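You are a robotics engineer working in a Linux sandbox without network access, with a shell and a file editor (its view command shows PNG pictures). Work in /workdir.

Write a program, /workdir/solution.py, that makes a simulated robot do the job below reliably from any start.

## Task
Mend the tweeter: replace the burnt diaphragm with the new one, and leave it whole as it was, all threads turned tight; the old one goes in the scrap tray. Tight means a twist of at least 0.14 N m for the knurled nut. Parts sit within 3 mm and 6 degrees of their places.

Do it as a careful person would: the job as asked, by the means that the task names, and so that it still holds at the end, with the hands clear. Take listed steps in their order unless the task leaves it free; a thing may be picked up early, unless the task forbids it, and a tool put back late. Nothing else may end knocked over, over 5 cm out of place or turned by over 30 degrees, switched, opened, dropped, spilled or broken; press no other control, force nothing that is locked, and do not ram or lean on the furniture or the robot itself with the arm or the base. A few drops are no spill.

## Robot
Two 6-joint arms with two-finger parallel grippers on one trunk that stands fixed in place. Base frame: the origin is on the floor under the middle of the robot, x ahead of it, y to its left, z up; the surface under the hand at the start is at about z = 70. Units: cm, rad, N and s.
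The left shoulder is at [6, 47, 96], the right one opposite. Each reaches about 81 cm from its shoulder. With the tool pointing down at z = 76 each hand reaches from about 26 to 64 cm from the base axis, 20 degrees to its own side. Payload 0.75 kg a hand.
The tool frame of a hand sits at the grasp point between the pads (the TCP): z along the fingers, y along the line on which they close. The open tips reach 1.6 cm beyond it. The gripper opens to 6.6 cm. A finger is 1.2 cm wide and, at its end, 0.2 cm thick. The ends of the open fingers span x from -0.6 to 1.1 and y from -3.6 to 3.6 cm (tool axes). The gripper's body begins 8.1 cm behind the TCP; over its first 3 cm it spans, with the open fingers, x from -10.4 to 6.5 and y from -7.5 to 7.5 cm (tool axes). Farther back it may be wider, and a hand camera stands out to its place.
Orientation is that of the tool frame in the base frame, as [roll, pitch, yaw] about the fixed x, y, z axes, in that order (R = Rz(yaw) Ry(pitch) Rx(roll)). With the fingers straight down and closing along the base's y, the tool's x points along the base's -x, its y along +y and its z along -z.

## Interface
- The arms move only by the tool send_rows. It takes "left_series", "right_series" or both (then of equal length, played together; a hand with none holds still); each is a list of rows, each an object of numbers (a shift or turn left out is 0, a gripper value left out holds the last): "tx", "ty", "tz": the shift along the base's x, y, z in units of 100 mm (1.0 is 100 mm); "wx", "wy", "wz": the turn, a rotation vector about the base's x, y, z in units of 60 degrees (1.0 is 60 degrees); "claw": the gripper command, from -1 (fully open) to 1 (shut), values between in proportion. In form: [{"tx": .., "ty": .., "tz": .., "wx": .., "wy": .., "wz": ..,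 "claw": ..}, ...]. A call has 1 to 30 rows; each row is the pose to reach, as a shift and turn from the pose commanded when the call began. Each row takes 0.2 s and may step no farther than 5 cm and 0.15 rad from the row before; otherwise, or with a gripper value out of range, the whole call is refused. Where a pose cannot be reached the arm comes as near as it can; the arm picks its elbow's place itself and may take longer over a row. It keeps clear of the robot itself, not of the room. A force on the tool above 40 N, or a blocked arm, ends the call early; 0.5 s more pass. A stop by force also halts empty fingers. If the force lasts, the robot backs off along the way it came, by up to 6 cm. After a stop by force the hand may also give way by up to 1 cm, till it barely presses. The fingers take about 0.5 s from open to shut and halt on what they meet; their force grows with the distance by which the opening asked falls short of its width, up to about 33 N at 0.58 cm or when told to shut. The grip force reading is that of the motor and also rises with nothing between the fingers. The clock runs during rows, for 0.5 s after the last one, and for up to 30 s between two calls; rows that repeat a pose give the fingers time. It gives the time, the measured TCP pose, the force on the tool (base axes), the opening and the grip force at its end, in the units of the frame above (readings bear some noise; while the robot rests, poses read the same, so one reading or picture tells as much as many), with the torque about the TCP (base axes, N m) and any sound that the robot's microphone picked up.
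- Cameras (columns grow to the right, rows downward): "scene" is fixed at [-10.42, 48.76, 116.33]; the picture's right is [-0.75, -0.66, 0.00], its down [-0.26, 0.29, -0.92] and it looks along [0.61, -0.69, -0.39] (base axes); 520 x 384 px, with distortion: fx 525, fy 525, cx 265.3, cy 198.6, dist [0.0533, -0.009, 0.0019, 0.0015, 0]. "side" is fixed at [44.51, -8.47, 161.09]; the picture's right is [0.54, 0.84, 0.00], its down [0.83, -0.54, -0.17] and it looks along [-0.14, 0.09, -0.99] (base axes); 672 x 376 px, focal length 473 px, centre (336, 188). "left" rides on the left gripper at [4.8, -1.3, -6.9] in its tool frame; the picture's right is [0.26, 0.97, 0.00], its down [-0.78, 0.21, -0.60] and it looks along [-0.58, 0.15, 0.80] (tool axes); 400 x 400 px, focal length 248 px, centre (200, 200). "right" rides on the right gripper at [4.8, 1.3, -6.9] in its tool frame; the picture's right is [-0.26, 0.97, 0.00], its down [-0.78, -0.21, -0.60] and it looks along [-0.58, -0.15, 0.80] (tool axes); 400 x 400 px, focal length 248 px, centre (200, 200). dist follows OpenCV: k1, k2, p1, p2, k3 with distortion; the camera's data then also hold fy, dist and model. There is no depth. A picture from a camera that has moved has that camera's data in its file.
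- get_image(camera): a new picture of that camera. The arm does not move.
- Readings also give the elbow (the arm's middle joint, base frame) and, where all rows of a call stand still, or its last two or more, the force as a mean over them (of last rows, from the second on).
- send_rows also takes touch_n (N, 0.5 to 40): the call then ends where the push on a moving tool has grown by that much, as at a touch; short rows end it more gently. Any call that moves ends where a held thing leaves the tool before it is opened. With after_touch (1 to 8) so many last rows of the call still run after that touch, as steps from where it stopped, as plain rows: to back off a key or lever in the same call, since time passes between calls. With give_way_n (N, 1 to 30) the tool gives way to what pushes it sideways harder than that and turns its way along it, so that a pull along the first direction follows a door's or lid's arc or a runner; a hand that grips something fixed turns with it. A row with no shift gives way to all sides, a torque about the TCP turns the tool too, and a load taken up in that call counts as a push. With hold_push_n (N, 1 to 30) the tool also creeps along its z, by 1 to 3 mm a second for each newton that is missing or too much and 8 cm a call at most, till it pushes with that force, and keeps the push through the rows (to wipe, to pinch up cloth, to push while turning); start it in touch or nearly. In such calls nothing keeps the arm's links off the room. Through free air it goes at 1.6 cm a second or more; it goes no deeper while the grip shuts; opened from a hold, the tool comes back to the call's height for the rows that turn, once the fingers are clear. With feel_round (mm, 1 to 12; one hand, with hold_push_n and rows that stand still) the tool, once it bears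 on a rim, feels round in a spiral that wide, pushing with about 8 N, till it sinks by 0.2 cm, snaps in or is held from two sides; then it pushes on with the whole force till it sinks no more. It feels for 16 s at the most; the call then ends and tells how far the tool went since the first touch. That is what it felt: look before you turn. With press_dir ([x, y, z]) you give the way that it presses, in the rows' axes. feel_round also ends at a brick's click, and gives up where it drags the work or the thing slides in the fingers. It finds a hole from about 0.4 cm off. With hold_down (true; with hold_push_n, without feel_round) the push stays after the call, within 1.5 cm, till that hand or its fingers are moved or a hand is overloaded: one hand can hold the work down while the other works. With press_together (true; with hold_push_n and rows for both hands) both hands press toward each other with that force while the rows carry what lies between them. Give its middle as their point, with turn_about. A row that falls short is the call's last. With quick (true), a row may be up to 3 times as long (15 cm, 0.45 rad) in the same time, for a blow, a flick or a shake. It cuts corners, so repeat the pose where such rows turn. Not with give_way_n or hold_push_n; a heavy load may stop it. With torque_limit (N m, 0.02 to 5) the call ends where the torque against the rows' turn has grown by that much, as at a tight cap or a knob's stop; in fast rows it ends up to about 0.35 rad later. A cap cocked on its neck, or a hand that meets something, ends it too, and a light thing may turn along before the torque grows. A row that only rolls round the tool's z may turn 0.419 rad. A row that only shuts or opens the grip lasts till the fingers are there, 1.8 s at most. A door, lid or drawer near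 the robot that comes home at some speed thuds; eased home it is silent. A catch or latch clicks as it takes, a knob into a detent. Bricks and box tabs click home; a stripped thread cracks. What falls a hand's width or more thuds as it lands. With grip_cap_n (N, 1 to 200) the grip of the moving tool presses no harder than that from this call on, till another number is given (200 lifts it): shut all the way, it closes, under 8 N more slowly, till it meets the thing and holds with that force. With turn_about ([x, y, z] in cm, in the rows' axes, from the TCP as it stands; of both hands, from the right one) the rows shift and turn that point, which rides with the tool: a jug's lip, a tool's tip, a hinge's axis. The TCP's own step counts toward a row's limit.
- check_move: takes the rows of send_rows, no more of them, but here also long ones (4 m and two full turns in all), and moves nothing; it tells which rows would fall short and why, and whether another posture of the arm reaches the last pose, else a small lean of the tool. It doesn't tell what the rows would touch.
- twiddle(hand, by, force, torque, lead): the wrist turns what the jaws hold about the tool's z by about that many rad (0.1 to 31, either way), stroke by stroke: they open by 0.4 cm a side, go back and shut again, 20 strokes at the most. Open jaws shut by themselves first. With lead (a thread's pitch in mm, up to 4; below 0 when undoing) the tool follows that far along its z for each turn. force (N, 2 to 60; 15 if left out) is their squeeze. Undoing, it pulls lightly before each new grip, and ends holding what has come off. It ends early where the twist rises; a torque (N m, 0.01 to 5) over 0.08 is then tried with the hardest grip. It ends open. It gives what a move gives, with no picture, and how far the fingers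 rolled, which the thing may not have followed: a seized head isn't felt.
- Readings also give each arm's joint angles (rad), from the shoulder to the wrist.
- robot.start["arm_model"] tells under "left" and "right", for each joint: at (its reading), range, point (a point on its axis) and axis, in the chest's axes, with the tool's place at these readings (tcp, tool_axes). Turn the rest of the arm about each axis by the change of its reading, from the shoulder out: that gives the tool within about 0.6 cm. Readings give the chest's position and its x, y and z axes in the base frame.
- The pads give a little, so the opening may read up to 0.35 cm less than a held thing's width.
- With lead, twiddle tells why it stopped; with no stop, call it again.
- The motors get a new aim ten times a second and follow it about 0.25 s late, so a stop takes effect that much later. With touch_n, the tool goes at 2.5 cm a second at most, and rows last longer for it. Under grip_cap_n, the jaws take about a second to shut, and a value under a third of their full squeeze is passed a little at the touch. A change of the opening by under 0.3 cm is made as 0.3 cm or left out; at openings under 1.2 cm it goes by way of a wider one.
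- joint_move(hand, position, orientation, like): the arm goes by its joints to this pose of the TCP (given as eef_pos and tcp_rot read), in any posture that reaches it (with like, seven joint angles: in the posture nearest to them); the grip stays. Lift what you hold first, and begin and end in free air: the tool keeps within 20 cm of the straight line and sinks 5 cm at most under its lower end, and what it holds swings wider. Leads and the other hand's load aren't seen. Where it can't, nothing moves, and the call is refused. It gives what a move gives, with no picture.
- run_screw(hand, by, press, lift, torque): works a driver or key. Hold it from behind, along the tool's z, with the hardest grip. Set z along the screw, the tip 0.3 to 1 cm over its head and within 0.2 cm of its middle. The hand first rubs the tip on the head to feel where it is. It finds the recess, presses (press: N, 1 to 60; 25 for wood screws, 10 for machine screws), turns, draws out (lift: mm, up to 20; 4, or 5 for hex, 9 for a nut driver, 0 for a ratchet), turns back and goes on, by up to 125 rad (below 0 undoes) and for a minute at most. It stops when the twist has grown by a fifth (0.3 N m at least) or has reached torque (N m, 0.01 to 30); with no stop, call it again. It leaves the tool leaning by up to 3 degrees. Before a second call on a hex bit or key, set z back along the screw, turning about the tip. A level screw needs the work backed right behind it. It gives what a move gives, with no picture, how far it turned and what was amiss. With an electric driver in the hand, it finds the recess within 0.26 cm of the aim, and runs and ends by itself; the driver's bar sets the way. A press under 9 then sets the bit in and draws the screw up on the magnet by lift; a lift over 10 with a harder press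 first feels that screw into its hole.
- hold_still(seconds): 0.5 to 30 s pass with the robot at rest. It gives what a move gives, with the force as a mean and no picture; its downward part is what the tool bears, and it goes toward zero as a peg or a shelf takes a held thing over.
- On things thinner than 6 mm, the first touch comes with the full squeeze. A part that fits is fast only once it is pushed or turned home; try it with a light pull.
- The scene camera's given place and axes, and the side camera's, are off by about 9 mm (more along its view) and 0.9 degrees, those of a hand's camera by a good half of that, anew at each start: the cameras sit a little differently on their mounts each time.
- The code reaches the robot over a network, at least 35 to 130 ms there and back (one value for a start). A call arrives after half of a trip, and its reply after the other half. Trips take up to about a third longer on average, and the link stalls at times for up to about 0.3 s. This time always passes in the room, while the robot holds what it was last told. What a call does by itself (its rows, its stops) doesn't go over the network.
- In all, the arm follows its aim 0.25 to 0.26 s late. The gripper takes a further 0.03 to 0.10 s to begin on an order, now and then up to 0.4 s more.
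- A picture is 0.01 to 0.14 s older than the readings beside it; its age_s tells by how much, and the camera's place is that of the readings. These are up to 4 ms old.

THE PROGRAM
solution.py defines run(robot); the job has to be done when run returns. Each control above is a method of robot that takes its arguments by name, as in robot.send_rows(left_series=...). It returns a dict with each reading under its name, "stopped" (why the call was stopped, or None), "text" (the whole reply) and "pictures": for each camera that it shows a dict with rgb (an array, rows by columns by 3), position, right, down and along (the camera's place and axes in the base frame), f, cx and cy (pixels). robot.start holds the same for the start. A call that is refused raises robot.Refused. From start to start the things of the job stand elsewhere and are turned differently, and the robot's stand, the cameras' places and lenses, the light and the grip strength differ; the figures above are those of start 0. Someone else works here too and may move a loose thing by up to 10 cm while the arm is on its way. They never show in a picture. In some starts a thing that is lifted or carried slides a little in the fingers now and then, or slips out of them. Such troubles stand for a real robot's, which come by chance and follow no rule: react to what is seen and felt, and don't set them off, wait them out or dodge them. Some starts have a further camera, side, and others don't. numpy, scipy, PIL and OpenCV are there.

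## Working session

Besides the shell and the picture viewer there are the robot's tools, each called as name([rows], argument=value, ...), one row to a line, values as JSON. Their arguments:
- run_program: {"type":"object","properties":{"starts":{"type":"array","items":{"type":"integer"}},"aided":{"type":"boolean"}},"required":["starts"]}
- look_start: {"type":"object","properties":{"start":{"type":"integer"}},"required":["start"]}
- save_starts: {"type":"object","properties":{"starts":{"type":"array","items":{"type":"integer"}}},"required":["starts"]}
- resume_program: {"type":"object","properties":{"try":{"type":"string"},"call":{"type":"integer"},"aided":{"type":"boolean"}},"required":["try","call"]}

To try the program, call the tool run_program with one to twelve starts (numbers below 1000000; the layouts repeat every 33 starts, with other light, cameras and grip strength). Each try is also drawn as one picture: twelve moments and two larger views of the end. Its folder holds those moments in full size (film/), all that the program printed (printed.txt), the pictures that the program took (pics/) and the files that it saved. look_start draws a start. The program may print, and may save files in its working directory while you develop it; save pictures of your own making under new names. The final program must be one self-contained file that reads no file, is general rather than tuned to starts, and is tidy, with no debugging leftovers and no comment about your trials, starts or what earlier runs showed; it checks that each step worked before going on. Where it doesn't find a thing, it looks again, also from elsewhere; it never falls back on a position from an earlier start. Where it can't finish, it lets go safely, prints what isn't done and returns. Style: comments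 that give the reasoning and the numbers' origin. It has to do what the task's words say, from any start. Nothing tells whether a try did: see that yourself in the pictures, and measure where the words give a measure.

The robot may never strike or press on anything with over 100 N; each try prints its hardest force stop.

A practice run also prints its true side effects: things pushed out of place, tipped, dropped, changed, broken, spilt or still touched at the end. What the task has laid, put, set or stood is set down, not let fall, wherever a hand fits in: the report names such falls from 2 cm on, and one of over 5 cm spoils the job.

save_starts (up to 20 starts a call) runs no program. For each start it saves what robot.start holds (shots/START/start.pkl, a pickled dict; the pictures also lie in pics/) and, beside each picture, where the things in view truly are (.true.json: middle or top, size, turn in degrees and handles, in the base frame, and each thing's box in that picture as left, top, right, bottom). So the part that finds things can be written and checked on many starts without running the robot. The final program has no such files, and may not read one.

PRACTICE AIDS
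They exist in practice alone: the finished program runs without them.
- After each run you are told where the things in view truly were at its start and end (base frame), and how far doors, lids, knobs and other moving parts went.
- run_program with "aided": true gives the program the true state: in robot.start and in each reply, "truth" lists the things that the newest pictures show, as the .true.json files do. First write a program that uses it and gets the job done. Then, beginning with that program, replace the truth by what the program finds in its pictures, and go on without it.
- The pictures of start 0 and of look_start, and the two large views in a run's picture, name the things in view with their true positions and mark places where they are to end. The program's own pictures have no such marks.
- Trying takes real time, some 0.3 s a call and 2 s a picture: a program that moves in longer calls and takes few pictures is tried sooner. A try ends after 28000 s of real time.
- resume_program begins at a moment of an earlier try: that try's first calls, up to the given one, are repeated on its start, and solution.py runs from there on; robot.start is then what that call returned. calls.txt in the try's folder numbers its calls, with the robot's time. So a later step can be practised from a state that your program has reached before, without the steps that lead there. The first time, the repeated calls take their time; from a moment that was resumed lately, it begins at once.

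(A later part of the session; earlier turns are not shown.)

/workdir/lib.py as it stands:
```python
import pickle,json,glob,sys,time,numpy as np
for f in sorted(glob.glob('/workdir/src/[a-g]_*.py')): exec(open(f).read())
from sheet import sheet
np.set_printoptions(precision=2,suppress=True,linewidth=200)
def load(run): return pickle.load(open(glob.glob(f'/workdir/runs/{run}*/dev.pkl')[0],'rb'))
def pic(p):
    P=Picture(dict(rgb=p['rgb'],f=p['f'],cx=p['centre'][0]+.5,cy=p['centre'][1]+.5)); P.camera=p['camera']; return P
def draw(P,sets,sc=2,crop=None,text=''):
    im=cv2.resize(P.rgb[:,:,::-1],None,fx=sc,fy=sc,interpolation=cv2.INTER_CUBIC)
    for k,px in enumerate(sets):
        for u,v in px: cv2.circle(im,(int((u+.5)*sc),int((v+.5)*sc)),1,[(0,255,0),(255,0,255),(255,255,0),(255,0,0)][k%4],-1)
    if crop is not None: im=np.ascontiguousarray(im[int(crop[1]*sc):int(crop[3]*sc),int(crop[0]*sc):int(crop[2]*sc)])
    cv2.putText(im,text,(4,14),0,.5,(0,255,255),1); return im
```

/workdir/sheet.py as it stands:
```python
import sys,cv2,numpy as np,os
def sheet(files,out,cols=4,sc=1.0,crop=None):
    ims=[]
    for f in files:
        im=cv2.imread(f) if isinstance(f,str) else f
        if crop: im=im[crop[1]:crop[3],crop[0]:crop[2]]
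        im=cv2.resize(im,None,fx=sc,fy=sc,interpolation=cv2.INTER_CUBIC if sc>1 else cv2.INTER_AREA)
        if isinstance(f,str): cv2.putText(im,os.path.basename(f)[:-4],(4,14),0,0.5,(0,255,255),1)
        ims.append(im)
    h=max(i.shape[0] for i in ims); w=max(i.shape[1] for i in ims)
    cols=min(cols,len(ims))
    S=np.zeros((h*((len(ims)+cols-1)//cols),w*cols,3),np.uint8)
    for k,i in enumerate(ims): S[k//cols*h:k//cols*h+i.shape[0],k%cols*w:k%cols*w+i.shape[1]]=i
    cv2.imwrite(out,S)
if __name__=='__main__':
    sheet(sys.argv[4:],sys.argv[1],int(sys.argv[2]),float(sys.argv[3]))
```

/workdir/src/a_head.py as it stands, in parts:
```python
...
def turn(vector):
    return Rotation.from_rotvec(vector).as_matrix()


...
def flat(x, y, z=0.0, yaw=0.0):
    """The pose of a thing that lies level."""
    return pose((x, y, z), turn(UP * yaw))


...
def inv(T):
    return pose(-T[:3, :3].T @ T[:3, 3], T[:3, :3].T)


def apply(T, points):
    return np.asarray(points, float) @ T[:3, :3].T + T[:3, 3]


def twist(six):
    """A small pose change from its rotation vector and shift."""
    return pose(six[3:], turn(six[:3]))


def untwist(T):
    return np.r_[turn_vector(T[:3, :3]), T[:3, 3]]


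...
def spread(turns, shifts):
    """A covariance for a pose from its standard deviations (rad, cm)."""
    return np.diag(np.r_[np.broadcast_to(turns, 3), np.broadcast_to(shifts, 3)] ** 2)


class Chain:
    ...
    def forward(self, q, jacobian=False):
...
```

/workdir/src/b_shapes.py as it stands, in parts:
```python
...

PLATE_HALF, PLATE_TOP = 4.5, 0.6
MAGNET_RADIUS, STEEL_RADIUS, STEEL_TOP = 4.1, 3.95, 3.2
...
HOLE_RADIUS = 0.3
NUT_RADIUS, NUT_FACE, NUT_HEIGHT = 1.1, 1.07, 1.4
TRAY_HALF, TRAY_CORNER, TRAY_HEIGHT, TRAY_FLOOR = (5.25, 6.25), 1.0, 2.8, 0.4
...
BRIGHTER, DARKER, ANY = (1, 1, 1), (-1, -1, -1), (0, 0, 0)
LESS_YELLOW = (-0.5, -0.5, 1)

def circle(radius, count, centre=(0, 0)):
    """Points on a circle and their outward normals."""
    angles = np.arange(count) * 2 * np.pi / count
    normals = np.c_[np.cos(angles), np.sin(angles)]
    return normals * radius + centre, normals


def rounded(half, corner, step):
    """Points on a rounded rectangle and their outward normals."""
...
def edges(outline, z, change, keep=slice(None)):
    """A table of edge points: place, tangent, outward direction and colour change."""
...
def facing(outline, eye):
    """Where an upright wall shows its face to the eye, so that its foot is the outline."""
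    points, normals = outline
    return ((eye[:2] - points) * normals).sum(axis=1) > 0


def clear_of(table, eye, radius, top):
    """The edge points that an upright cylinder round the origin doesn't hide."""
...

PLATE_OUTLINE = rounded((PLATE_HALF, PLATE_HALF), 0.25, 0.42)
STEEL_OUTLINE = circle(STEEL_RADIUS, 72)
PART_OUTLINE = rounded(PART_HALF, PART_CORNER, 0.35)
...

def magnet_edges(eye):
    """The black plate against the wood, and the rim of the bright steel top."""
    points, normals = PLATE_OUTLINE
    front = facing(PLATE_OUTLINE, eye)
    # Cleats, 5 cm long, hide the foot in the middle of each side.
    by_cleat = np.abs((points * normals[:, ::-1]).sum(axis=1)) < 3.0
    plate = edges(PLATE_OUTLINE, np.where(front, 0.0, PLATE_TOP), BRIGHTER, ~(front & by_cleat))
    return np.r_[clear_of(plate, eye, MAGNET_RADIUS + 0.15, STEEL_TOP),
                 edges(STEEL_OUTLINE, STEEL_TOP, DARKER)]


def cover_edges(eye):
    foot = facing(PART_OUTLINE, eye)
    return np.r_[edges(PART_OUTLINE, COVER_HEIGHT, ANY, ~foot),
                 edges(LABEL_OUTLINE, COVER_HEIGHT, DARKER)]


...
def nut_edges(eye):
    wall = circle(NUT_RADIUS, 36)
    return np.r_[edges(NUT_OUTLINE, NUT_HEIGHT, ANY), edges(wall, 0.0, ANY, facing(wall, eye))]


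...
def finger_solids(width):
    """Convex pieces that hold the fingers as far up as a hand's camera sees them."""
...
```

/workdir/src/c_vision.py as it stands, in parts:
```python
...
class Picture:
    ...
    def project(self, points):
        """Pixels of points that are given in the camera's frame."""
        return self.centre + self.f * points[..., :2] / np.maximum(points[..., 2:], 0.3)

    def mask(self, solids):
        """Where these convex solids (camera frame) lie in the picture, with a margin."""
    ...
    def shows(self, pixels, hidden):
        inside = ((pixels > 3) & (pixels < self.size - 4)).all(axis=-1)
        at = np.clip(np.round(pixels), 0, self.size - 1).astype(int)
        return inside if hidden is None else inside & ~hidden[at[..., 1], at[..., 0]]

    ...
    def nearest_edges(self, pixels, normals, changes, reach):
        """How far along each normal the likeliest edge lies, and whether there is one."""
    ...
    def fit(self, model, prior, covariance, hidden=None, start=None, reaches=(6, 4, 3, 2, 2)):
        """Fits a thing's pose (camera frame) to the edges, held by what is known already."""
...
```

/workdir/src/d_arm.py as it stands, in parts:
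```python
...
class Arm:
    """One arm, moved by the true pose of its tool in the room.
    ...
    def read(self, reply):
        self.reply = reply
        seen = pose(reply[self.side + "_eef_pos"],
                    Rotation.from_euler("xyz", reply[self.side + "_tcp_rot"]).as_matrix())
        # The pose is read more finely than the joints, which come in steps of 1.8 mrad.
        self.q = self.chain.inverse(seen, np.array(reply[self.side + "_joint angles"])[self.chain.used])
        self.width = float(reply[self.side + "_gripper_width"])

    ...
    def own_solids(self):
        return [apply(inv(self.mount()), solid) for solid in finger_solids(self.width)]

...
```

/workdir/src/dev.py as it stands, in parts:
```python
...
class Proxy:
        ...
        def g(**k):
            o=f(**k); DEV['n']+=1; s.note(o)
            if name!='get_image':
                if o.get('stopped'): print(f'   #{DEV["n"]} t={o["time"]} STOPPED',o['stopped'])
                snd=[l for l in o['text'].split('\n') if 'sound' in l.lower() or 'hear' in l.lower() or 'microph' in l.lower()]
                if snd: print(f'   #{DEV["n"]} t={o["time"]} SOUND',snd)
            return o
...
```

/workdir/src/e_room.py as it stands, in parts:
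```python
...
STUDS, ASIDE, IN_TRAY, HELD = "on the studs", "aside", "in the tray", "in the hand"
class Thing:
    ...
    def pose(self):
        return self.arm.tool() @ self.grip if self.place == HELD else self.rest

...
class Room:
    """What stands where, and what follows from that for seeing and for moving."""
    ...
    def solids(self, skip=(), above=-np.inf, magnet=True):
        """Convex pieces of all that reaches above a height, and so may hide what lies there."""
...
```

View /workdir/v/a.png

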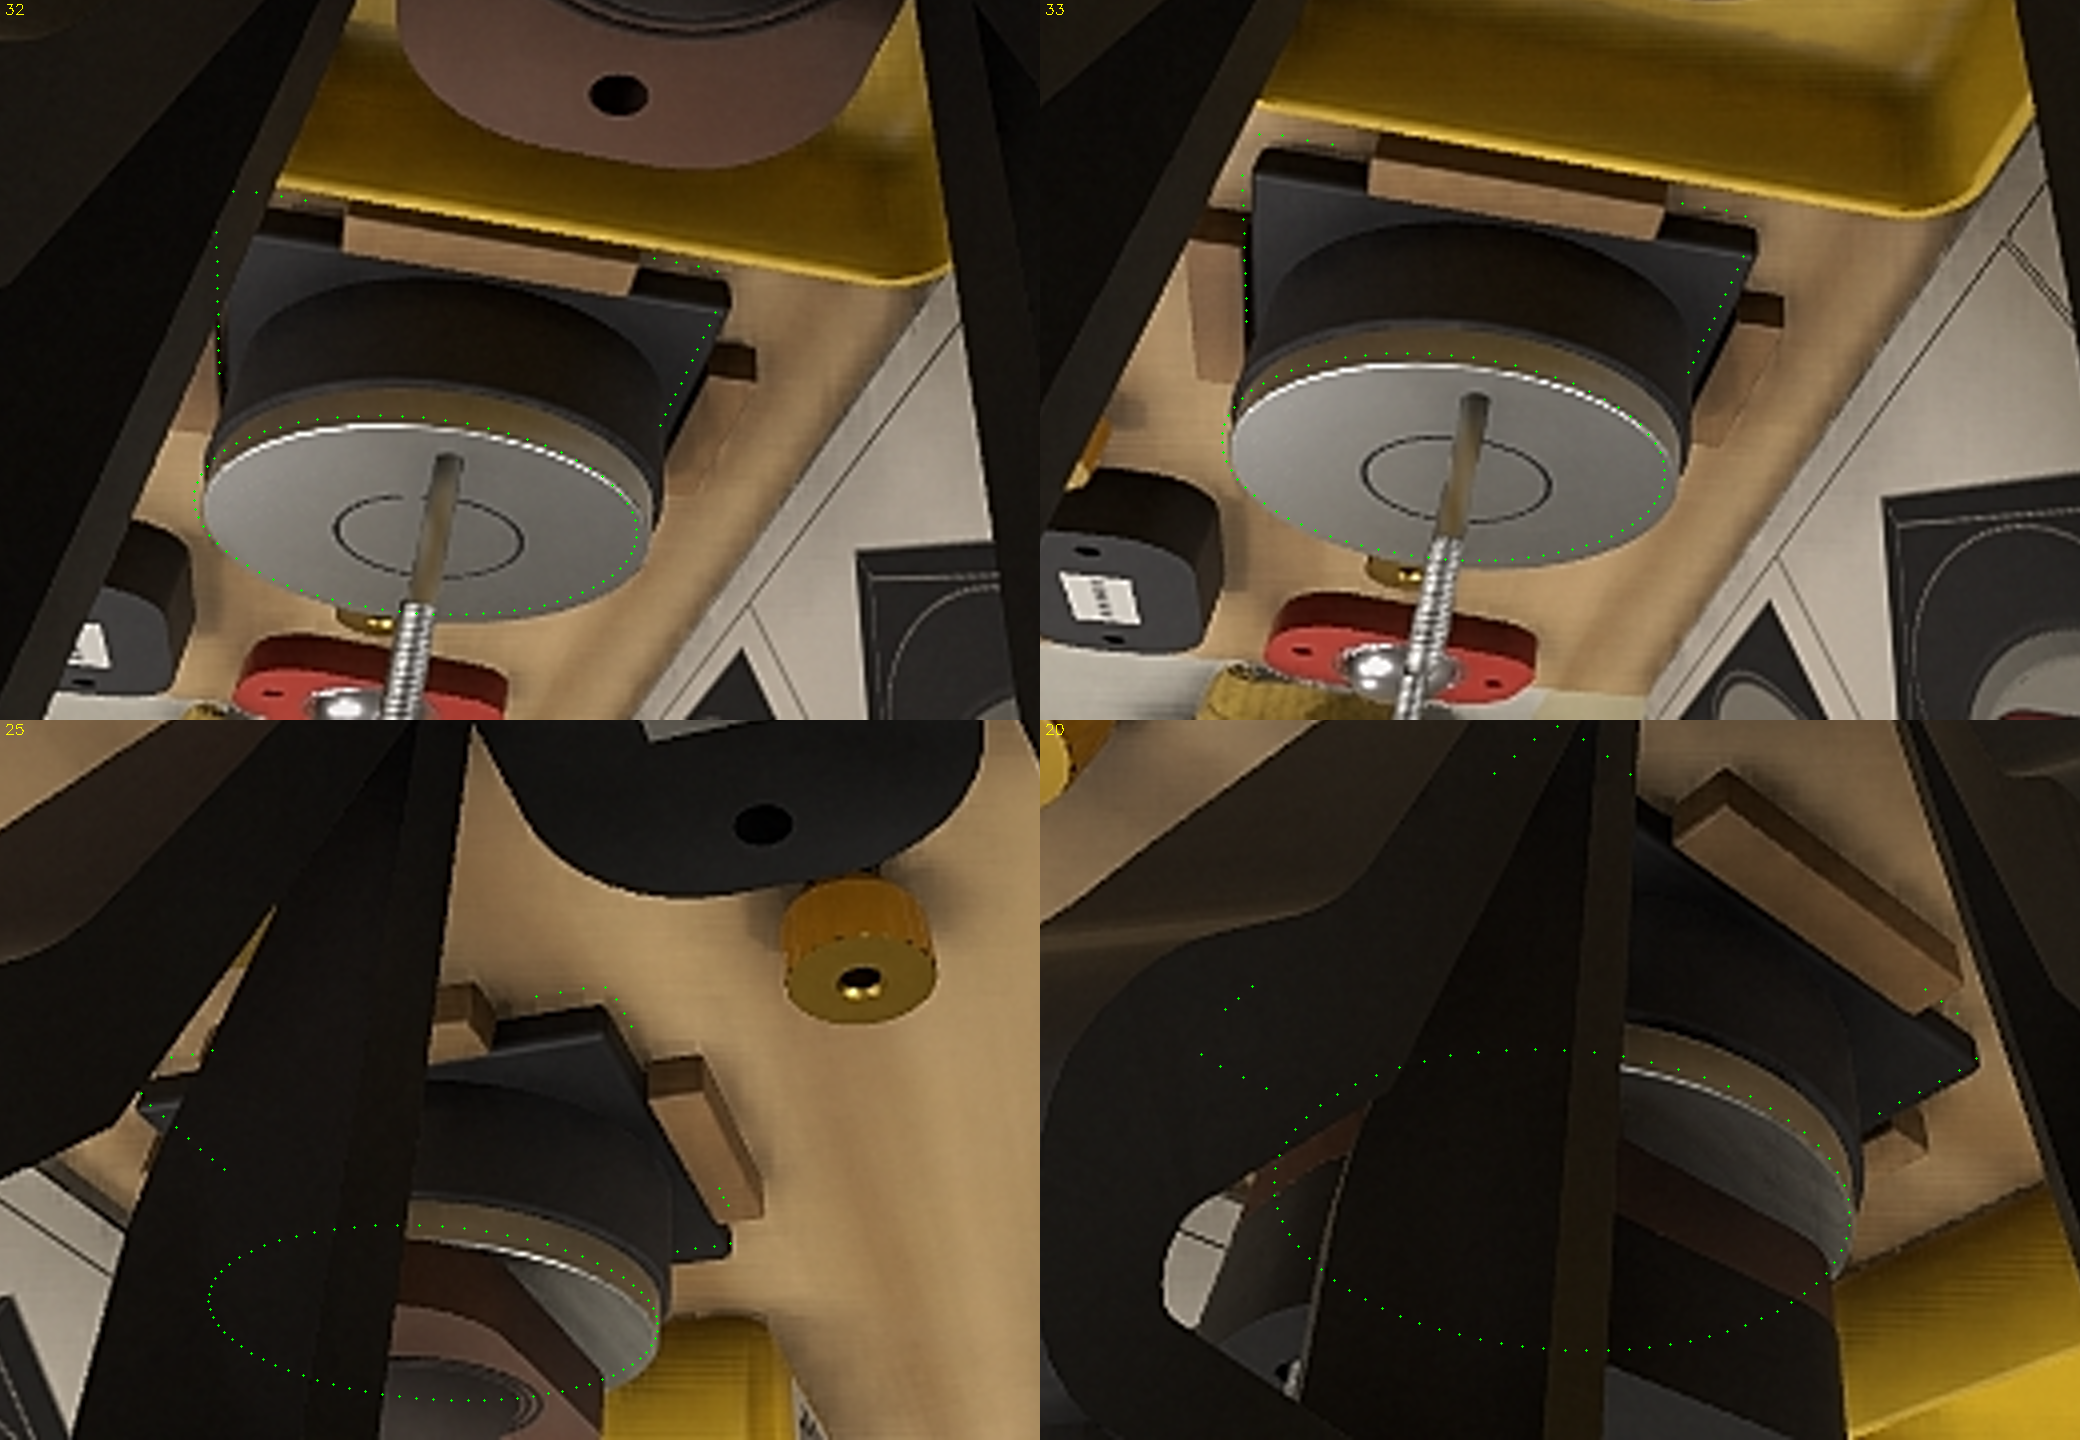

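```bash
cd /workdir && python3 - <<'E'
from lib import *
ims=[]
for run,ids in (('010_start4',(14,15,16,19,20,21)),('010_start0',(14,15,16))):
  D=load(run)
  for i in ids:
    p=D['pics'][i]; P=pic(p); f=[f for f in p['fits'] if f['name']=='nut_edges'][-1]
    c=P.project(apply(f['T'],(0,0,1.0))).round()
    ims.append(draw(P,[f['px']],7,(c[0]-42,c[1]-42,c[0]+42,c[1]+42),str(i)))
sheet(ims,'v/a.png',3)
E
```

```text
(no output)
```

View /workdir/v/a.png

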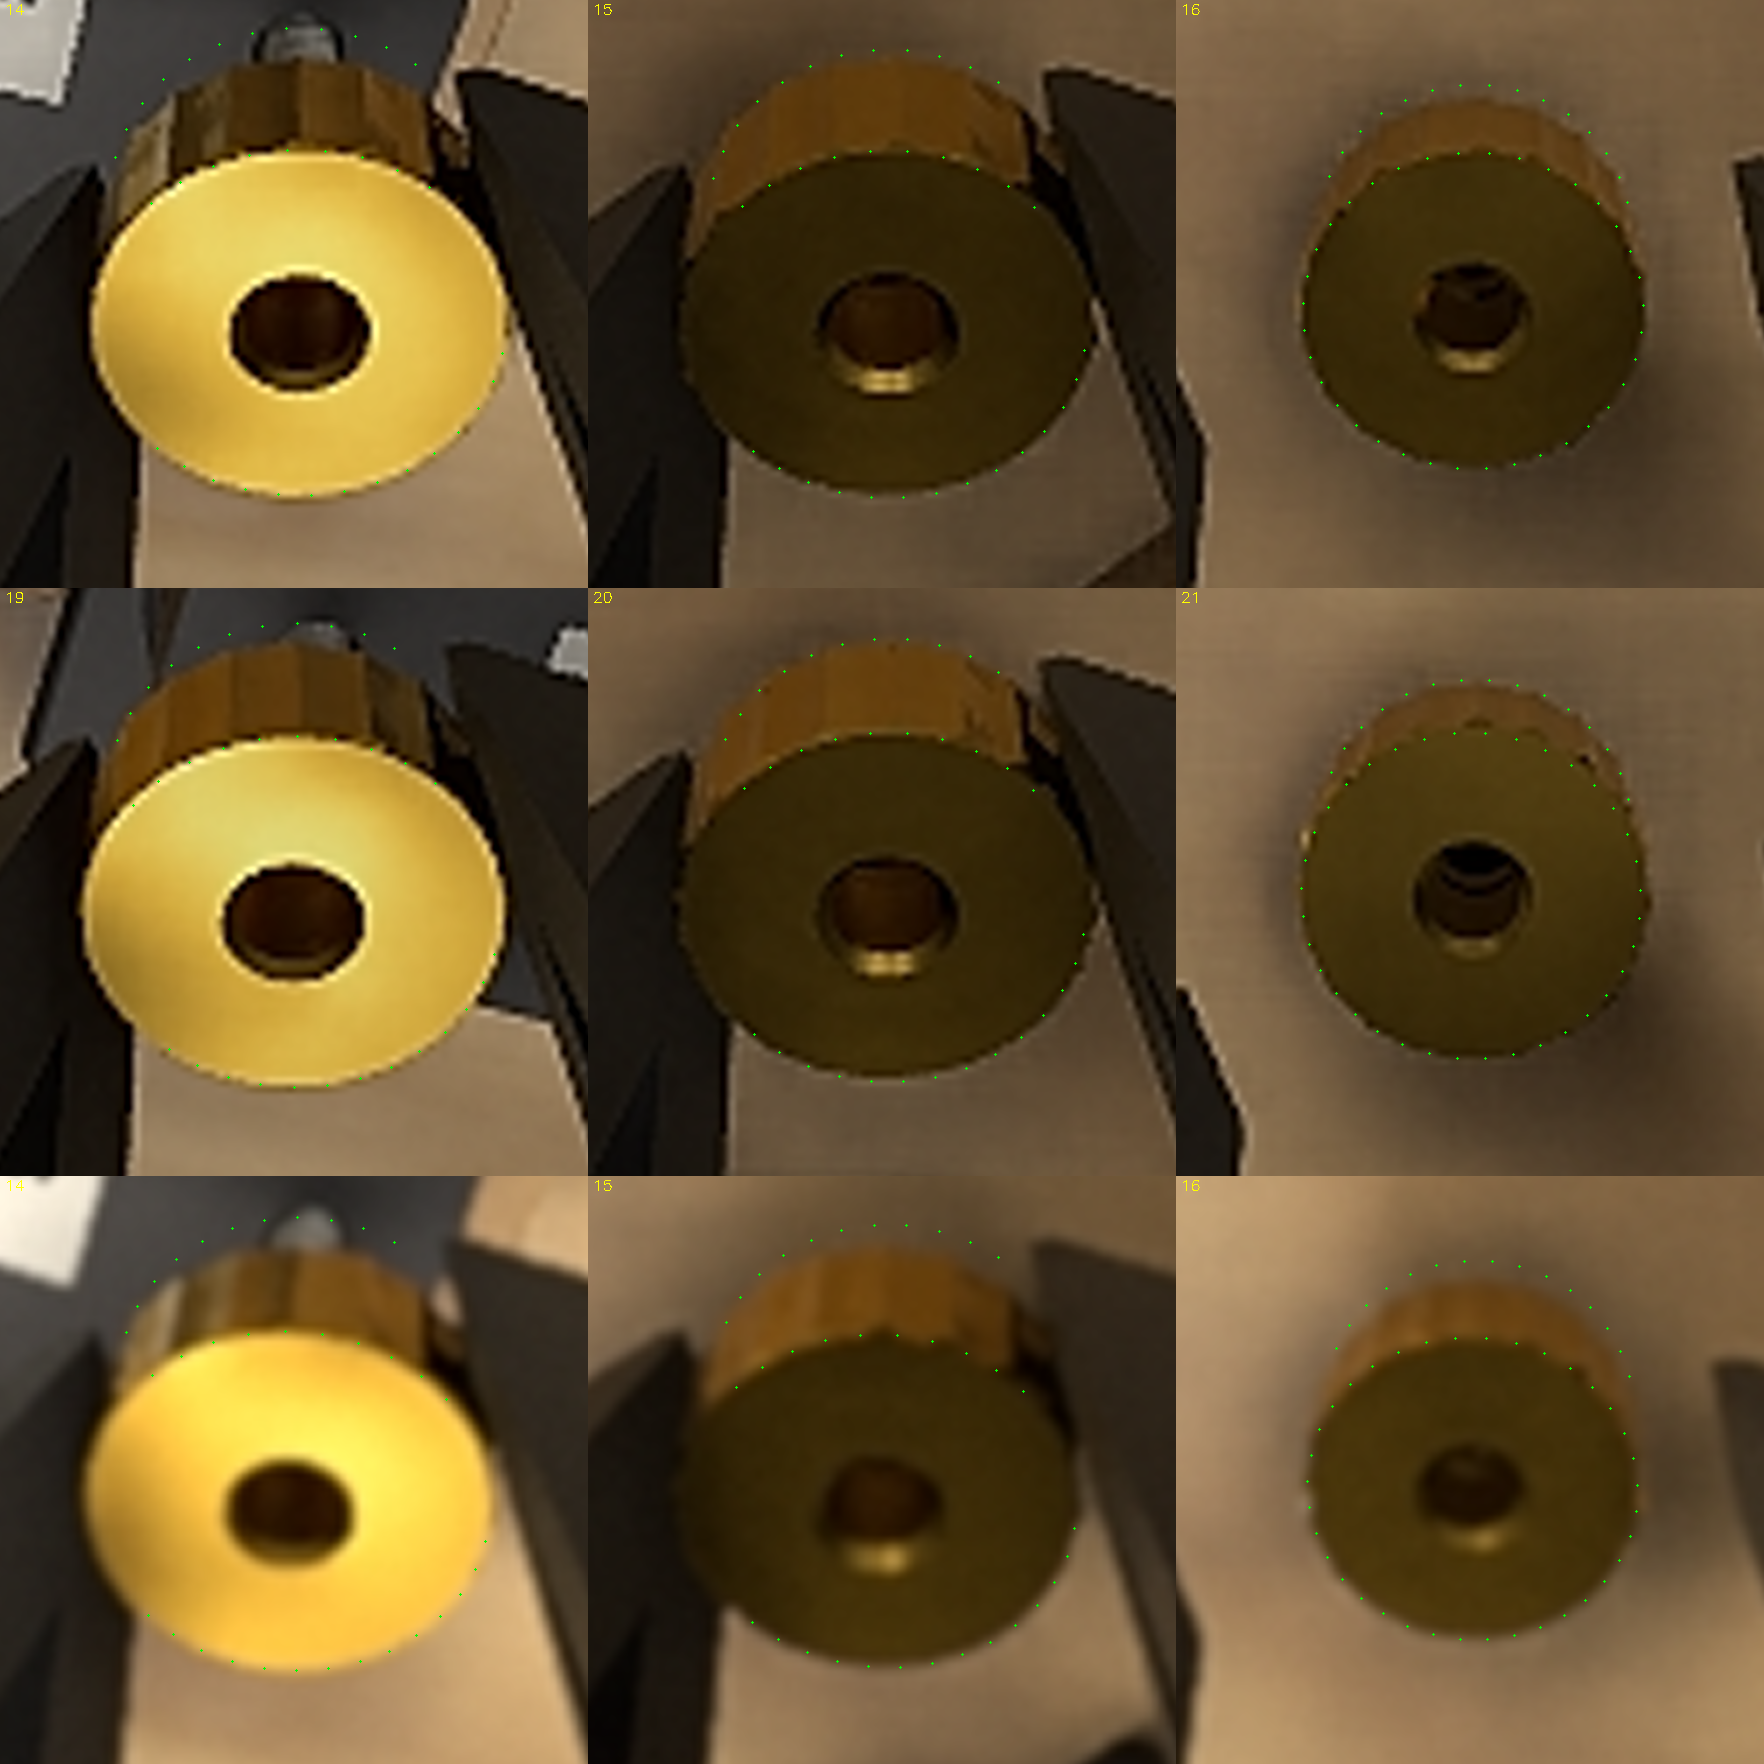

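```bash
cd /workdir && python3 - <<'E'
s=open('src/b_shapes.py').read()
old=s[s.index('def magnet_edges(eye):'):s.index('def cover_edges')]
s=s.replace(old,'''def magnet_edges(eye):
    """The corners of the black plate against the wood, and the rim of the steel top."""
    return np.r_[clear_of(edges(PLATE_CORNERS, np.where(facing(PLATE_CORNERS, eye), 0.0, PLATE_TOP), BRIGHTER),
                          eye, MAGNET_RADIUS + 0.15, STEEL_TOP),
                 edges(STEEL_OUTLINE, STEEL_TOP, LESS_BLUE)]


''')
s=s.replace('''PLATE_OUTLINE = rounded((PLATE_HALF, PLATE_HALF), 0.25, 0.42)
''','''PLATE_OUTLINE = rounded((PLATE_HALF, PLATE_HALF), 0.25, 0.25)
# Cleats, 5 cm long, hide the middle of each side.
PLATE_CORNERS = tuple(part[np.abs(PLATE_OUTLINE[0]).min(axis=1) > 2.8] for part in PLATE_OUTLINE)
''')
s=s.replace("LESS_YELLOW = (-0.5, -0.5, 1)","LESS_YELLOW, LESS_BLUE = (-0.5, -0.5, 1), (0, 0, -1)")
s=s.replace("edges(wall, 0.0, ANY, facing(wall, eye))]","edges(wall, NUT_COLLAR, ANY, facing(wall, eye))]")
s=s.replace("NUT_RADIUS, NUT_FACE, NUT_HEIGHT = 1.1, 1.07, 1.4","NUT_RADIUS, NUT_FACE, NUT_HEIGHT, NUT_COLLAR = 1.1, 1.07, 1.4, 0.4")
open('src/b_shapes.py','w').write(s)
E
cat > batch.py <<'E'
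from lib import *
from scipy.optimize import least_squares
def gather(run):
    D=load(run); st=D['checkpoints'][0]['start']
    class R: start=st
    out={}
    for side in ('right','left'):
        A=Arm(R,side); obs=[]
        for i,p in enumerate(D['pics']):
            if p['side']!=side or p['cov'][6,6]>10: continue
            P=pic(p); A.state=p['state']; A.width=p['width']; A.q=p['q']
            room=Room()
            for t,(n,pl,T) in zip(room.things,p['things']): t.rest=T; t.place=ASIDE
            T=inv(p['camera']); S=spread(.01,.3)
            hid=lambda T:P.mask(A.own_solids()+[apply(T,s) for s in room.solids(magnet=False)])
            fs=[P.fit(magnet_edges,T,S,hid(T),None,r) for r in ((4,3,2,2),(8,6,4,3,2,2))]; f=max(fs,key=lambda f:f.share)
            ok=f.share>.7 and f.count>25
            if ok: obs.append(dict(i=i,q=p['q'],T=f.pose,info=np.linalg.inv(f.covariance)-np.linalg.inv(S),prior=T,S=S,cov=f.covariance,share=f.share,count=f.count))
            print(f'{i}:{f.share:.2f}/{f.count}',end=' ')
        print()
        out[side]=(A,obs,[p for p in D['pics'] if p['side']==side][-1]['state'])
    return out
def levers(A,q):
    T,J=A.chain.forward(q,True); return J[5,:]   # vertical speed of the TCP per joint = lever of gravity
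def solve(A,obs,s0,model,show=False):
    n=16+8
    sd=np.r_[[.04]*6,20,20,2,.1,[.006]*3,[.03]*3, [.0008*('sag' in model)+1e-9]*2,[.02*('tilt' in model)+1e-9]*2,[.3*('len' in model)+1e-9]*3,.01*('f' in model)+1e-9]
    x0=np.r_[np.zeros(6),s0[6:9],0,s0[10:],np.zeros(8)]
    def cam(x,q):
        lv=levers(A,q); dq=x[:6].copy(); dq[1]+=x[16]*(-lv[1]-50); dq[2]+=x[17]*(-lv[2]-25)
        B=flat(*x[6:10])@pose((0,0,80))@pose(R=turn((x[18],x[19],0)))@pose((0,0,-80))
        return B@A.chain.forward(q+dq)@pose(x[20:23])@twist(x[10:16])@A.nominal_mount
    def res(z,parts=False):
        x=x0+z*sd; r=[]
        for o in obs:
            e=untwist(inv(o['T'])@inv(cam(x,o['q'])))
            C=np.linalg.inv(o['info']+1e-3*np.linalg.inv(o['S']))+spread(5e-4,.025)
            e=e-(np.linalg.inv(o['info']+1e-3*np.linalg.inv(o['S']))@np.linalg.inv(o['S'])@untwist(inv(o['prior'])@o['T']))
            r.append(np.linalg.cholesky(np.linalg.inv(C)).T@e)
        return r if parts else np.r_[np.concatenate(r),z]
    s=least_squares(res,np.zeros(n),loss='soft_l1',f_scale=2); x=x0+s.x*sd
    print(f'  {str(model):22} cost {s.cost:.0f} off',np.degrees(x[:6]),'sag',x[16:18]*1000,'tilt',np.degrees(x[18:20]),'len',x[20:23],'camrot',np.degrees(x[10:13]))
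    if show: print('     ',' '.join(f"{o['i']}:{np.linalg.norm(r):.1f}" for o,r in zip(obs,res(s.x,True))))
if __name__=='__main__':
  for run in sys.argv[1:]:
    for side,(A,obs,s0) in gather(run).items():
        print(run,side,len(obs))
        for m in ((),('sag',),('tilt',),('sag','tilt'),('sag','tilt','len')): solve(A,obs,s0,m,m in((),('sag','tilt')))
E
python3 batch.py 010_start4 010_start0
```

```text
0:0.20/55 1:0.98/54 2:1.00/57 3:1.00/84 4:1.00/55 5:1.00/63 12:1.00/60 13:1.00/52 14:0.98/41 15:0.86/28 16:0.91/23 17:1.00/29 18:1.00/29 19:1.00/55 20:0.63/30 21:0.59/39 22:1.00/65 23:1.00/46 24:1.00/46 25:0.97/35 26:0.95/38 27:0.97/72 28:1.00/73 
6:0.47/64 7:1.00/51 8:1.00/58 9:1.00/83 10:1.00/52 11:1.00/62 29:1.00/85 30:0.90/48 31:1.00/50 32:0.60/83 33:0.62/93 34:1.00/110 
010_start4 right 19
  ()                     cost 148 off [ 0.06  0.22  1.34 -1.    0.68  4.73] sag [ 0. -0.] tilt [0. 0.] len [-0. -0.  0.] camrot [-0.33  0.73  0.44]
      1:3.4 2:2.3 3:3.0 4:1.4 5:4.5 12:3.7 13:4.5 14:6.5 15:5.2 17:2.1 18:2.8 19:4.7 22:2.9 23:3.6 24:4.1 25:10.4 26:8.7 27:4.5 28:3.4
  ('sag',)               cost 138 off [ 0.08 -0.17  1.77 -0.93  0.74  4.81] sag [ 0.25 -0.55] tilt [0. 0.] len [-0. -0.  0.] camrot [-0.24  0.73  0.43]
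  ('tilt',)              cost 147 off [ 0.04 -0.36  1.29 -1.    0.72  4.64] sag [-0. -0.] tilt [-0.5   0.34] len [-0.  0.  0.] camrot [-0.33  0.71  0.44]
  ('sag', 'tilt')        cost 136 off [ 0.06 -0.93  1.82 -0.89  0.81  4.72] sag [ 0.29 -0.6 ] tilt [-0.6   0.33] len [ 0. -0.  0.] camrot [-0.24  0.7   0.43]
      1:3.1 2:1.7 3:3.4 4:1.7 5:3.8 12:4.1 13:5.0 14:7.4 15:4.7 17:1.3 18:2.3 19:5.6 22:3.0 23:3.8 24:4.2 25:7.7 26:6.1 27:4.9 28:2.8
  ('sag', 'tilt', 'len') cost 134 off [ 0.06 -0.92  1.84 -0.87  0.76  4.72] sag [ 0.29 -0.59] tilt [-0.6   0.31] len [-0.07  0.    0.24] camrot [-0.24  0.74  0.42]
010_start4 left 9
  ()                     cost 52 off [ 0.06  0.25  0.47  0.2   1.68 -1.3 ] sag [0. 0.] tilt [-0. -0.] len [0. 0. 0.] camrot [ 0.42  0.26 -0.02]
      7:3.7 8:3.8 9:4.4 10:3.8 11:4.7 29:3.1 30:4.1 31:2.4 34:2.9
  ('sag',)               cost 50 off [ 0.06 -0.05  0.66  0.16  1.94 -1.3 ] sag [ 0.19 -0.81] tilt [ 0. -0.] len [ 0. -0.  0.] camrot [ 0.38  0.3  -0.02]
  ('tilt',)              cost 38 off [ 0.02  0.03  0.05 -0.46  2.12 -1.54] sag [0. 0.] tilt [-0.31  0.83] len [0. 0. 0.] camrot [ 0.55  0.21 -0.02]
  ('sag', 'tilt')        cost 37 off [ 0.02 -0.31  0.25 -0.47  2.27 -1.53] sag [ 0.15 -0.55] tilt [-0.22  0.87] len [ 0. -0.  0.] camrot [ 0.53  0.25 -0.02]
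      7:3.3 8:1.1 9:3.7 10:3.1 11:4.6 29:3.2 30:2.2 31:2.8 34:2.6
  ('sag', 'tilt', 'len') cost 35 off [ 0.02 -0.29  0.23 -0.41  2.33 -1.49] sag [ 0.14 -0.56] tilt [-0.19  0.84] len [-0.01  0.07  0.01] camrot [0.6  0.26 0.  ]
0:0.27/55 1:1.00/37 2:0.89/76 3:0.99/86 4:0.98/50 5:1.00/54 12:1.00/56 13:1.00/45 14:0.97/40 15:1.00/9 16:0.77/26 
6:0.64/44 7:0.91/43 8:1.00/61 9:1.00/82 10:1.00/49 11:1.00/45 17:1.00/58 18:0.98/55 19:0.98/62 
010_start0 right 9
  ()                     cost 50 off [ 0.02  0.27  0.4   1.13 -1.21 -2.65] sag [ 0. -0.] tilt [0. 0.] len [0. 0. 0.] camrot [-0.43  0.71 -0.36]
      1:3.7 2:2.5 3:1.7 4:2.4 5:6.3 12:2.7 13:1.7 14:4.0 16:4.8
  ('sag',)               cost 49 off [ 0.02  0.23  0.31  1.15 -1.03 -2.66] sag [ 0.04 -0.23] tilt [-0.  0.] len [0. 0. 0.] camrot [-0.4   0.71 -0.37]
  ('tilt',)              cost 43 off [ 0.02 -0.43  0.45  0.93 -1.21 -2.61] sag [-0. -0.] tilt [-0.14  0.73] len [0. 0. 0.] camrot [-0.42  0.71 -0.36]
  ('sag', 'tilt')        cost 42 off [ 0.02 -0.38  0.36  0.95 -1.13 -2.61] sag [-0.  -0.1] tilt [-0.14  0.7 ] len [0. 0. 0.] camrot [-0.4   0.71 -0.36]
      1:3.7 2:1.7 3:2.3 4:1.7 5:5.3 12:2.0 13:1.7 14:3.8 16:5.0
  ('sag', 'tilt', 'len') cost 38 off [ 0.03 -0.27  0.38  0.88 -1.26 -2.56] sag [-0.03 -0.07] tilt [-0.11  0.66] len [-0.09 -0.08  0.01] camrot [-0.47  0.84 -0.34]
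010_start0 left 8
  ()                     cost 48 off [ 0.03 -0.02  0.68  0.1   1.18 -2.19] sag [ 0. -0.] tilt [-0.  0.] len [0. 0. 0.] camrot [ 0.1   0.16 -0.25]
      7:3.6 8:2.4 9:2.1 10:1.8 11:6.6 17:2.8 18:3.5 19:6.0
  ('sag',)               cost 44 off [ 0.03 -0.71  1.22  0.11  1.27 -2.21] sag [ 0.32 -0.4 ] tilt [ 0. -0.] len [0. 0. 0.] camrot [ 0.07  0.16 -0.25]
  ('tilt',)              cost 44 off [ 0.01  0.45  0.42 -0.16  1.42 -2.32] sag [ 0. -0.] tilt [-0.64 -0.04] len [0. 0. 0.] camrot [ 0.08  0.21 -0.24]
  ('sag', 'tilt')        cost 41 off [ 0.01 -0.47  0.94 -0.14  1.47 -2.32] sag [ 0.3  -0.38] tilt [-0.38  0.14] len [ 0. -0.  0.] camrot [ 0.07  0.2  -0.25]
      7:2.1 8:1.9 9:2.2 10:1.8 11:6.1 17:3.2 18:3.2 19:5.7
  ('sag', 'tilt', 'len') cost 41 off [ 0.01 -0.47  1.06 -0.1   1.4  -2.31] sag [ 0.31 -0.54] tilt [-0.38  0.11] len [-0.   -0.01 -0.22] camrot [ 0.04  0.2  -0.24]
```

```bash
cd /workdir && cat > ba.py <<'E'
from lib import *
from scipy.optimize import least_squares
def model(d,eye):
    half,top,foot,r,z=d
    pts,n=PLATE_CORNERS; pts=pts*half/PLATE_HALF
    fr=facing(PLATE_CORNERS,eye)
    a=edges((pts,n),np.where(fr,foot,top),BRIGHTER); base=edges(PLATE_CORNERS,np.where(fr,0,.6),BRIGHTER)
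    keep=np.isin(np.arange(len(a)),clear_of(np.c_[base,np.arange(len(a))],eye,4.25,3.2)[:,-1])
    return np.r_[a[keep],edges(circle(r,72),z,LESS_BLUE)]
def proj(P,k,X):
    u=X[:,:2]/X[:,2:]; r2=(u*u).sum(1,keepdims=True)
    return P.centre+k[2:4]+P.f*(1+k[0])*u*(1+k[1]*r2)
def go(run,side,free):
    D=load(run)
    class R: start=D['checkpoints'][0]['start']
    A=Arm(R,side); V=[]
    for i,p in enumerate(D['pics']):
        if p['side']!=side or i in (0,6): continue
        P=pic(p); A.state=p['state']; A.width=p['width']; room=Room()
        for t,(n,pl,T) in zip(room.things,p['things']): t.rest=T; t.place=ASIDE
        T=inv(p['camera']); hid=P.mask(A.own_solids()+[apply(T,s) for s in room.solids(magnet=False)])
        f=max([P.fit(magnet_edges,T,spread(.01,.3),hid,None,r) for r in ((4,3,2,2),(8,6,4,3,2,2))],key=lambda f:f.share)
        if f.count>25: V.append(dict(i=i,P=P,T=f.pose,hid=hid,eye=inv(f.pose)[:3,3],T0=T))
    g0=np.array([4.5,.6,0,3.95,3.2,0,0,0,0]); sd=np.array([1e-9,.3,.3,.1,.5,.03,.05,3,3])*np.array(free)+1e-9; g=g0.copy()
    for reach in (4,3,2,2):
        for v in V:
            tb=model(g[:5],v['eye']); X=apply(v['T'],tb[:,:3]); px=proj(v['P'],g[5:],X); al=proj(v['P'],g[5:],X+1e-3*tb[:,3:6]@v['T'][:3,:3].T)-px; ou=proj(v['P'],g[5:],X+1e-3*tb[:,6:9]@v['T'][:3,:3].T)-px
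            n=np.c_[al[:,1],-al[:,0]]; n/=np.linalg.norm(n,axis=1)[:,None]; n*=np.sign((n*ou).sum(1))[:,None]
            off,ok=v['P'].nearest_edges(px,n,tb[:,9:],reach); ok&=v['P'].shows(px,v['hid'])
            v['ok'],v['n'],v['px']=ok,n[ok],(px+off[:,None]*n)[ok]
        def res(z,parts=False):
            gg=g0+z[:9]*sd; r=[]
            for k,v in enumerate(V):
                T=v['T']@twist(z[9+6*k:15+6*k]*np.r_[[.01]*3,[.1]*3]); X=apply(T,model(gg[:5],v['eye'])[v['ok'],:3])
                r.append(((proj(v['P'],gg[5:],X)-v['px'])*v['n']).sum(1)/.3)
                if not parts: r.append(untwist(inv(v['T0'])@T)/np.r_[[.006]*3,[.3]*3])
            return r if parts else np.r_[np.concatenate(r),z[:9]]
        z0=np.r_[(g-g0)/sd,np.zeros(6*len(V))]
        s=least_squares(res,z0,loss='soft_l1',max_nfev=12); g=g0+s.x[:9]*sd; r=res(s.x,True)
        for k,v in enumerate(V): v['T']=v['T']@twist(s.x[9+6*k:15+6*k]*np.r_[[.01]*3,[.1]*3])
    print(run,side,'cost %.0f'%s.cost,np.round(g,3).tolist(),' '.join(f"{v['i']}:{.3*np.median(abs(x)):.2f}" for v,x in zip(V,r) if np.median(abs(x))>.45))
    return V,g
if __name__=='__main__':
  for side in ('left','right'):
    for free in ([0]*9,[1]*5+[0]*4,[0]*5+[1,1,0,0],[1]*9): V,g=go('010_start4',side,free)
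E
time python3 ba.py
```

```text
010_start4 left cost 260 [4.5, 0.6, 0.0, 3.95, 3.2, 0.0, 0.0, 0.0, 0.0] 32:0.23 33:0.24 34:0.22
010_start4 left cost 153 [4.5, 0.603, 0.196, 3.958, 3.228, 0.0, 0.0, -0.0, -0.0] 32:0.17 34:0.14
010_start4 left cost 261 [4.5, 0.6, 0.0, 3.95, 3.2, -0.005, 0.0, -0.0, -0.0] 32:0.27 33:0.33 34:0.21
010_start4 left cost 153 [4.5, 0.465, 0.037, 3.967, 3.081, 0.006, 0.006, -0.309, 0.306] 32:0.14
010_start4 right cost 214 [4.5, 0.6, 0.0, 3.95, 3.2, 0.0, 0.0, 0.0, 0.0] 15:0.19 25:0.15 28:0.16
010_start4 right cost 182 [4.5, 0.61, 0.238, 3.952, 3.232, 0.0, 0.0, 0.0, 0.0] 21:0.14 25:0.15
010_start4 right cost 212 [4.5, 0.6, 0.0, 3.95, 3.2, -0.002, 0.001, 0.0, -0.0] 15:0.20 25:0.15 28:0.16
010_start4 right cost 175 [4.5, 0.473, 0.094, 3.958, 3.095, 0.007, 0.005, -0.184, 0.31] 25:0.16
real	3m28.699s
user	3m49.428s
sys	0m0.248s
```

```bash
cd /workdir && python3 - <<'E'
s=open('src/b_shapes.py').read()
s=s.replace("PLATE_HALF, PLATE_TOP = 4.5, 0.6","PLATE_HALF, PLATE_FOOT, PLATE_TOP = 4.5, 0.2, 0.59")
s=s.replace("np.where(facing(PLATE_CORNERS, eye), 0.0, PLATE_TOP)","np.where(facing(PLATE_CORNERS, eye), PLATE_FOOT, PLATE_TOP)")
open('src/b_shapes.py','w').write(s)
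E
sed -i "s/for m in ((),('sag',),('tilt',),('sag','tilt'),('sag','tilt','len'))/for m in ((),('sag','tilt'))/" batch.py; time python3 batch.py 010_start4 010_start0
python3 - <<'E'
from lib import *
# in-hand nut: free fit, in the tool frame, for several model variants and gamma handling
for gamma in (1,2.2):
 for face,collar in ((1.07,.4),(1.07,.45),(1.05,.4)):
  print('gamma',gamma,face,collar)
  def model(eye):
    wall=circle(1.1,36); return np.r_[edges(circle(face,36),1.4,ANY),edges(wall,collar,ANY,facing(wall,eye))]
  for run,ids in (('010_start4',(14,15,19,20)),('010_start0',(14,15))):
    D=load(run); out=[]
    for i in ids:
        p=D['pics'][i]; P=pic(p); f=[f for f in p['fits'] if f['name']=='nut_edges'][0]
        if gamma>1:
            lin=(P.rgb.astype(np.float32)/255)**gamma*600; P.smooth=cv2.GaussianBlur(lin,(0,0),.6)
        hid=P.mask([apply(inv(p['mount']),s) for s in finger_solids(p['width'])])
        g=P.fit(model,f['T'],spread((.05,.05,.002),.5),hid,None,(4,3,2,2)); G=p['mount']@g.pose
        out.append(f"{G[:3,3]} t{np.degrees(G[:2,2]).round(0)} {g.share:.2f}")
    print('   ',' | '.join(out))
E
```

```text
0:0.20/56 1:1.00/54 2:1.00/57 3:1.00/84 4:1.00/55 5:1.00/62 12:1.00/59 13:1.00/52 14:0.98/41 15:0.97/29 16:0.96/24 17:1.00/29 18:1.00/29 19:1.00/55 20:0.57/30 21:0.65/40 22:1.00/65 23:1.00/46 24:1.00/46 25:0.89/35 26:0.92/38 27:0.97/72 28:1.00/74 
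6:0.94/65 7:1.00/50 8:1.00/58 9:1.00/83 10:1.00/53 11:1.00/62 29:1.00/84 30:0.88/48 31:1.00/50 32:0.70/83 33:0.73/93 34:1.00/110 
010_start4 right 19
  ()                     cost 85 off [ 0.03  0.33  0.11 -1.07  1.81  4.51] sag [-0.  0.] tilt [-0. -0.] len [0. 0. 0.] camrot [-0.32  0.64  0.43]
      1:2.3 2:1.9 3:2.0 4:1.4 5:2.7 12:2.3 13:2.7 14:4.7 15:3.5 17:2.8 18:2.8 19:3.6 22:3.5 23:4.8 24:4.2 25:4.1 26:3.8 27:3.0 28:3.0
  ('sag', 'tilt')        cost 83 off [ 0.01  0.16 -0.01 -1.04  1.78  4.44] sag [-0.07  0.03] tilt [-0.34  0.17] len [0. 0. 0.] camrot [-0.31  0.61  0.43]
      1:2.1 2:1.7 3:2.0 4:1.5 5:2.4 12:2.3 13:2.7 14:5.1 15:3.6 17:2.8 18:2.9 19:3.3 22:3.5 23:4.6 24:4.2 25:3.7 26:3.5 27:3.3 28:3.2
010_start4 left 11
  ()                     cost 65 off [ 0.03  0.26  0.    0.01  2.11 -1.47] sag [ 0. -0.] tilt [-0.  0.] len [0. 0. 0.] camrot [ 0.35  0.24 -0.01]
      6:1.9 7:2.3 8:3.1 9:3.7 10:4.5 11:3.7 29:3.5 30:4.2 31:2.6 33:9.0 34:2.4
  ('sag', 'tilt')        cost 35 off [-0.02 -0.22 -0.67 -0.64  2.85 -1.78] sag [0.02 0.22] tilt [-0.27  0.95] len [0. 0. 0.] camrot [ 0.5  0.2 -0. ]
      6:1.2 7:1.8 8:1.4 9:2.9 10:2.9 11:4.1 29:3.0 30:2.7 31:2.9 33:2.7 34:1.9
0:0.29/55 1:0.97/39 2:0.89/76 3:0.99/86 4:1.00/50 5:1.00/52 12:1.00/56 13:1.00/46 14:0.97/40 15:1.00/10 16:0.88/25 
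6:0.60/43 7:0.98/44 8:1.00/61 9:1.00/82 10:1.00/49 11:0.98/43 17:1.00/58 18:0.98/55 19:0.98/63 
010_start0 right 8
  ()                     cost 31 off [ 0.01  0.35  0.36  1.12 -1.28 -2.67] sag [0. 0.] tilt [ 0. -0.] len [0. 0. 0.] camrot [-0.28  0.64 -0.37]
      1:2.8 2:2.1 3:1.7 4:2.6 5:4.0 12:3.0 13:1.3 14:4.1
  ('sag', 'tilt')        cost 22 off [-0.01 -0.06  0.07  0.74 -1.13 -2.76] sag [-0.08  0.28] tilt [0.08 0.76] len [0. 0. 0.] camrot [-0.32  0.68 -0.37]
      1:3.0 2:1.0 3:1.9 4:1.3 5:3.2 12:1.6 13:1.6 14:3.6
010_start0 left 8
  ()                     cost 34 off [ 0.03  0.01  0.47  0.04  1.36 -2.22] sag [-0. -0.] tilt [-0. -0.] len [ 0. -0.  0.] camrot [ 0.09  0.13 -0.24]
      7:2.9 8:2.2 9:2.1 10:1.8 11:4.4 17:2.6 18:3.1 19:4.9
  ('sag', 'tilt')        cost 28 off [ 0.01  0.41  0.28 -0.22  1.63 -2.34] sag [ 0.06 -0.14] tilt [-0.68 -0.05] len [0. 0. 0.] camrot [ 0.08  0.17 -0.24]
      7:1.1 8:1.8 9:2.0 10:1.6 11:4.0 17:3.1 18:3.0 19:4.7
gamma 1 1.07 0.4
    [ 0.16 -0.03  1.95] t[1. 0.] 0.97 | [ 0.16 -0.03  1.98] t[1. 0.] 0.97 | [ 0.18 -0.01  1.8 ] t[1. 0.] 1.00 | [ 0.15 -0.02  2.02] t[2. 0.] 0.97
    [ 0.01 -0.05  2.04] t[2. 0.] 0.97 | [-0.03 -0.08  2.15] t[1. 1.] 0.91
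gamma 1 1.07 0.45
    [ 0.23 -0.02  1.89] t[0. 0.] 1.00 | [ 0.21 -0.01  1.92] t[0. 0.] 0.97 | [ 0.23 -0.    1.75] t[ 1. -0.] 1.00 | [ 0.21 -0.01  1.96] t[1. 0.] 1.00
    [ 0.06 -0.03  1.99] t[ 1. -0.] 0.97 | [ 0.02 -0.06  2.09] t[-0.  1.] 0.91
gamma 1 1.05 0.4
    [ 0.18 -0.03  1.89] t[3. 1.] 0.97 | [ 0.16 -0.02  1.92] t[2. 0.] 0.97 | [ 0.18 -0.01  1.74] t[3. 1.] 1.00 | [ 0.16 -0.01  1.95] t[3. 0.] 0.94
    [ 0.02 -0.03  1.97] t[3. 0.] 0.97 | [-0.02 -0.07  2.08] t[2. 2.] 0.91
gamma 2.2 1.07 0.4
    [ 0.18 -0.02  1.94] t[1. 0.] 1.00 | [ 0.16 -0.02  1.96] t[1. 0.] 1.00 | [ 0.19 -0.01  1.79] t[ 1. -0.] 0.97 | [ 0.17 -0.02  1.99] t[1. 0.] 1.00
    [ 0.02 -0.03  2.04] t[ 1. -1.] 0.94 | [ 0.01 -0.04  2.07] t[1. 1.] 0.83
gamma 2.2 1.07 0.45
    [ 0.23 -0.01  1.89] t[0. 0.] 0.97 | [ 0.21 -0.01  1.91] t[ 0. -0.] 0.97 | [0.24 0.   1.73] t[ 0. -0.] 0.97 | [ 0.23 -0.01  1.94] t[0. 0.] 1.00
    [ 0.07 -0.02  1.99] t[ 0. -1.] 0.97 | [ 0.07 -0.03  2.  ] t[0. 1.] 0.82
gamma 2.2 1.05 0.4
    [ 0.19 -0.01  1.88] t[2. 0.] 0.97 | [ 0.18 -0.02  1.9 ] t[2. 0.] 1.00 | [ 0.2  -0.    1.73] t[2. 0.] 0.97 | [ 0.18 -0.01  1.93] t[2. 0.] 1.00
    [ 0.03 -0.02  1.98] t[ 2. -0.] 0.97 | [ 0.03 -0.02  2.  ] t[2. 1.] 0.83
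real	0m22.358s
user	0m22.359s
sys	0m0.108s
```

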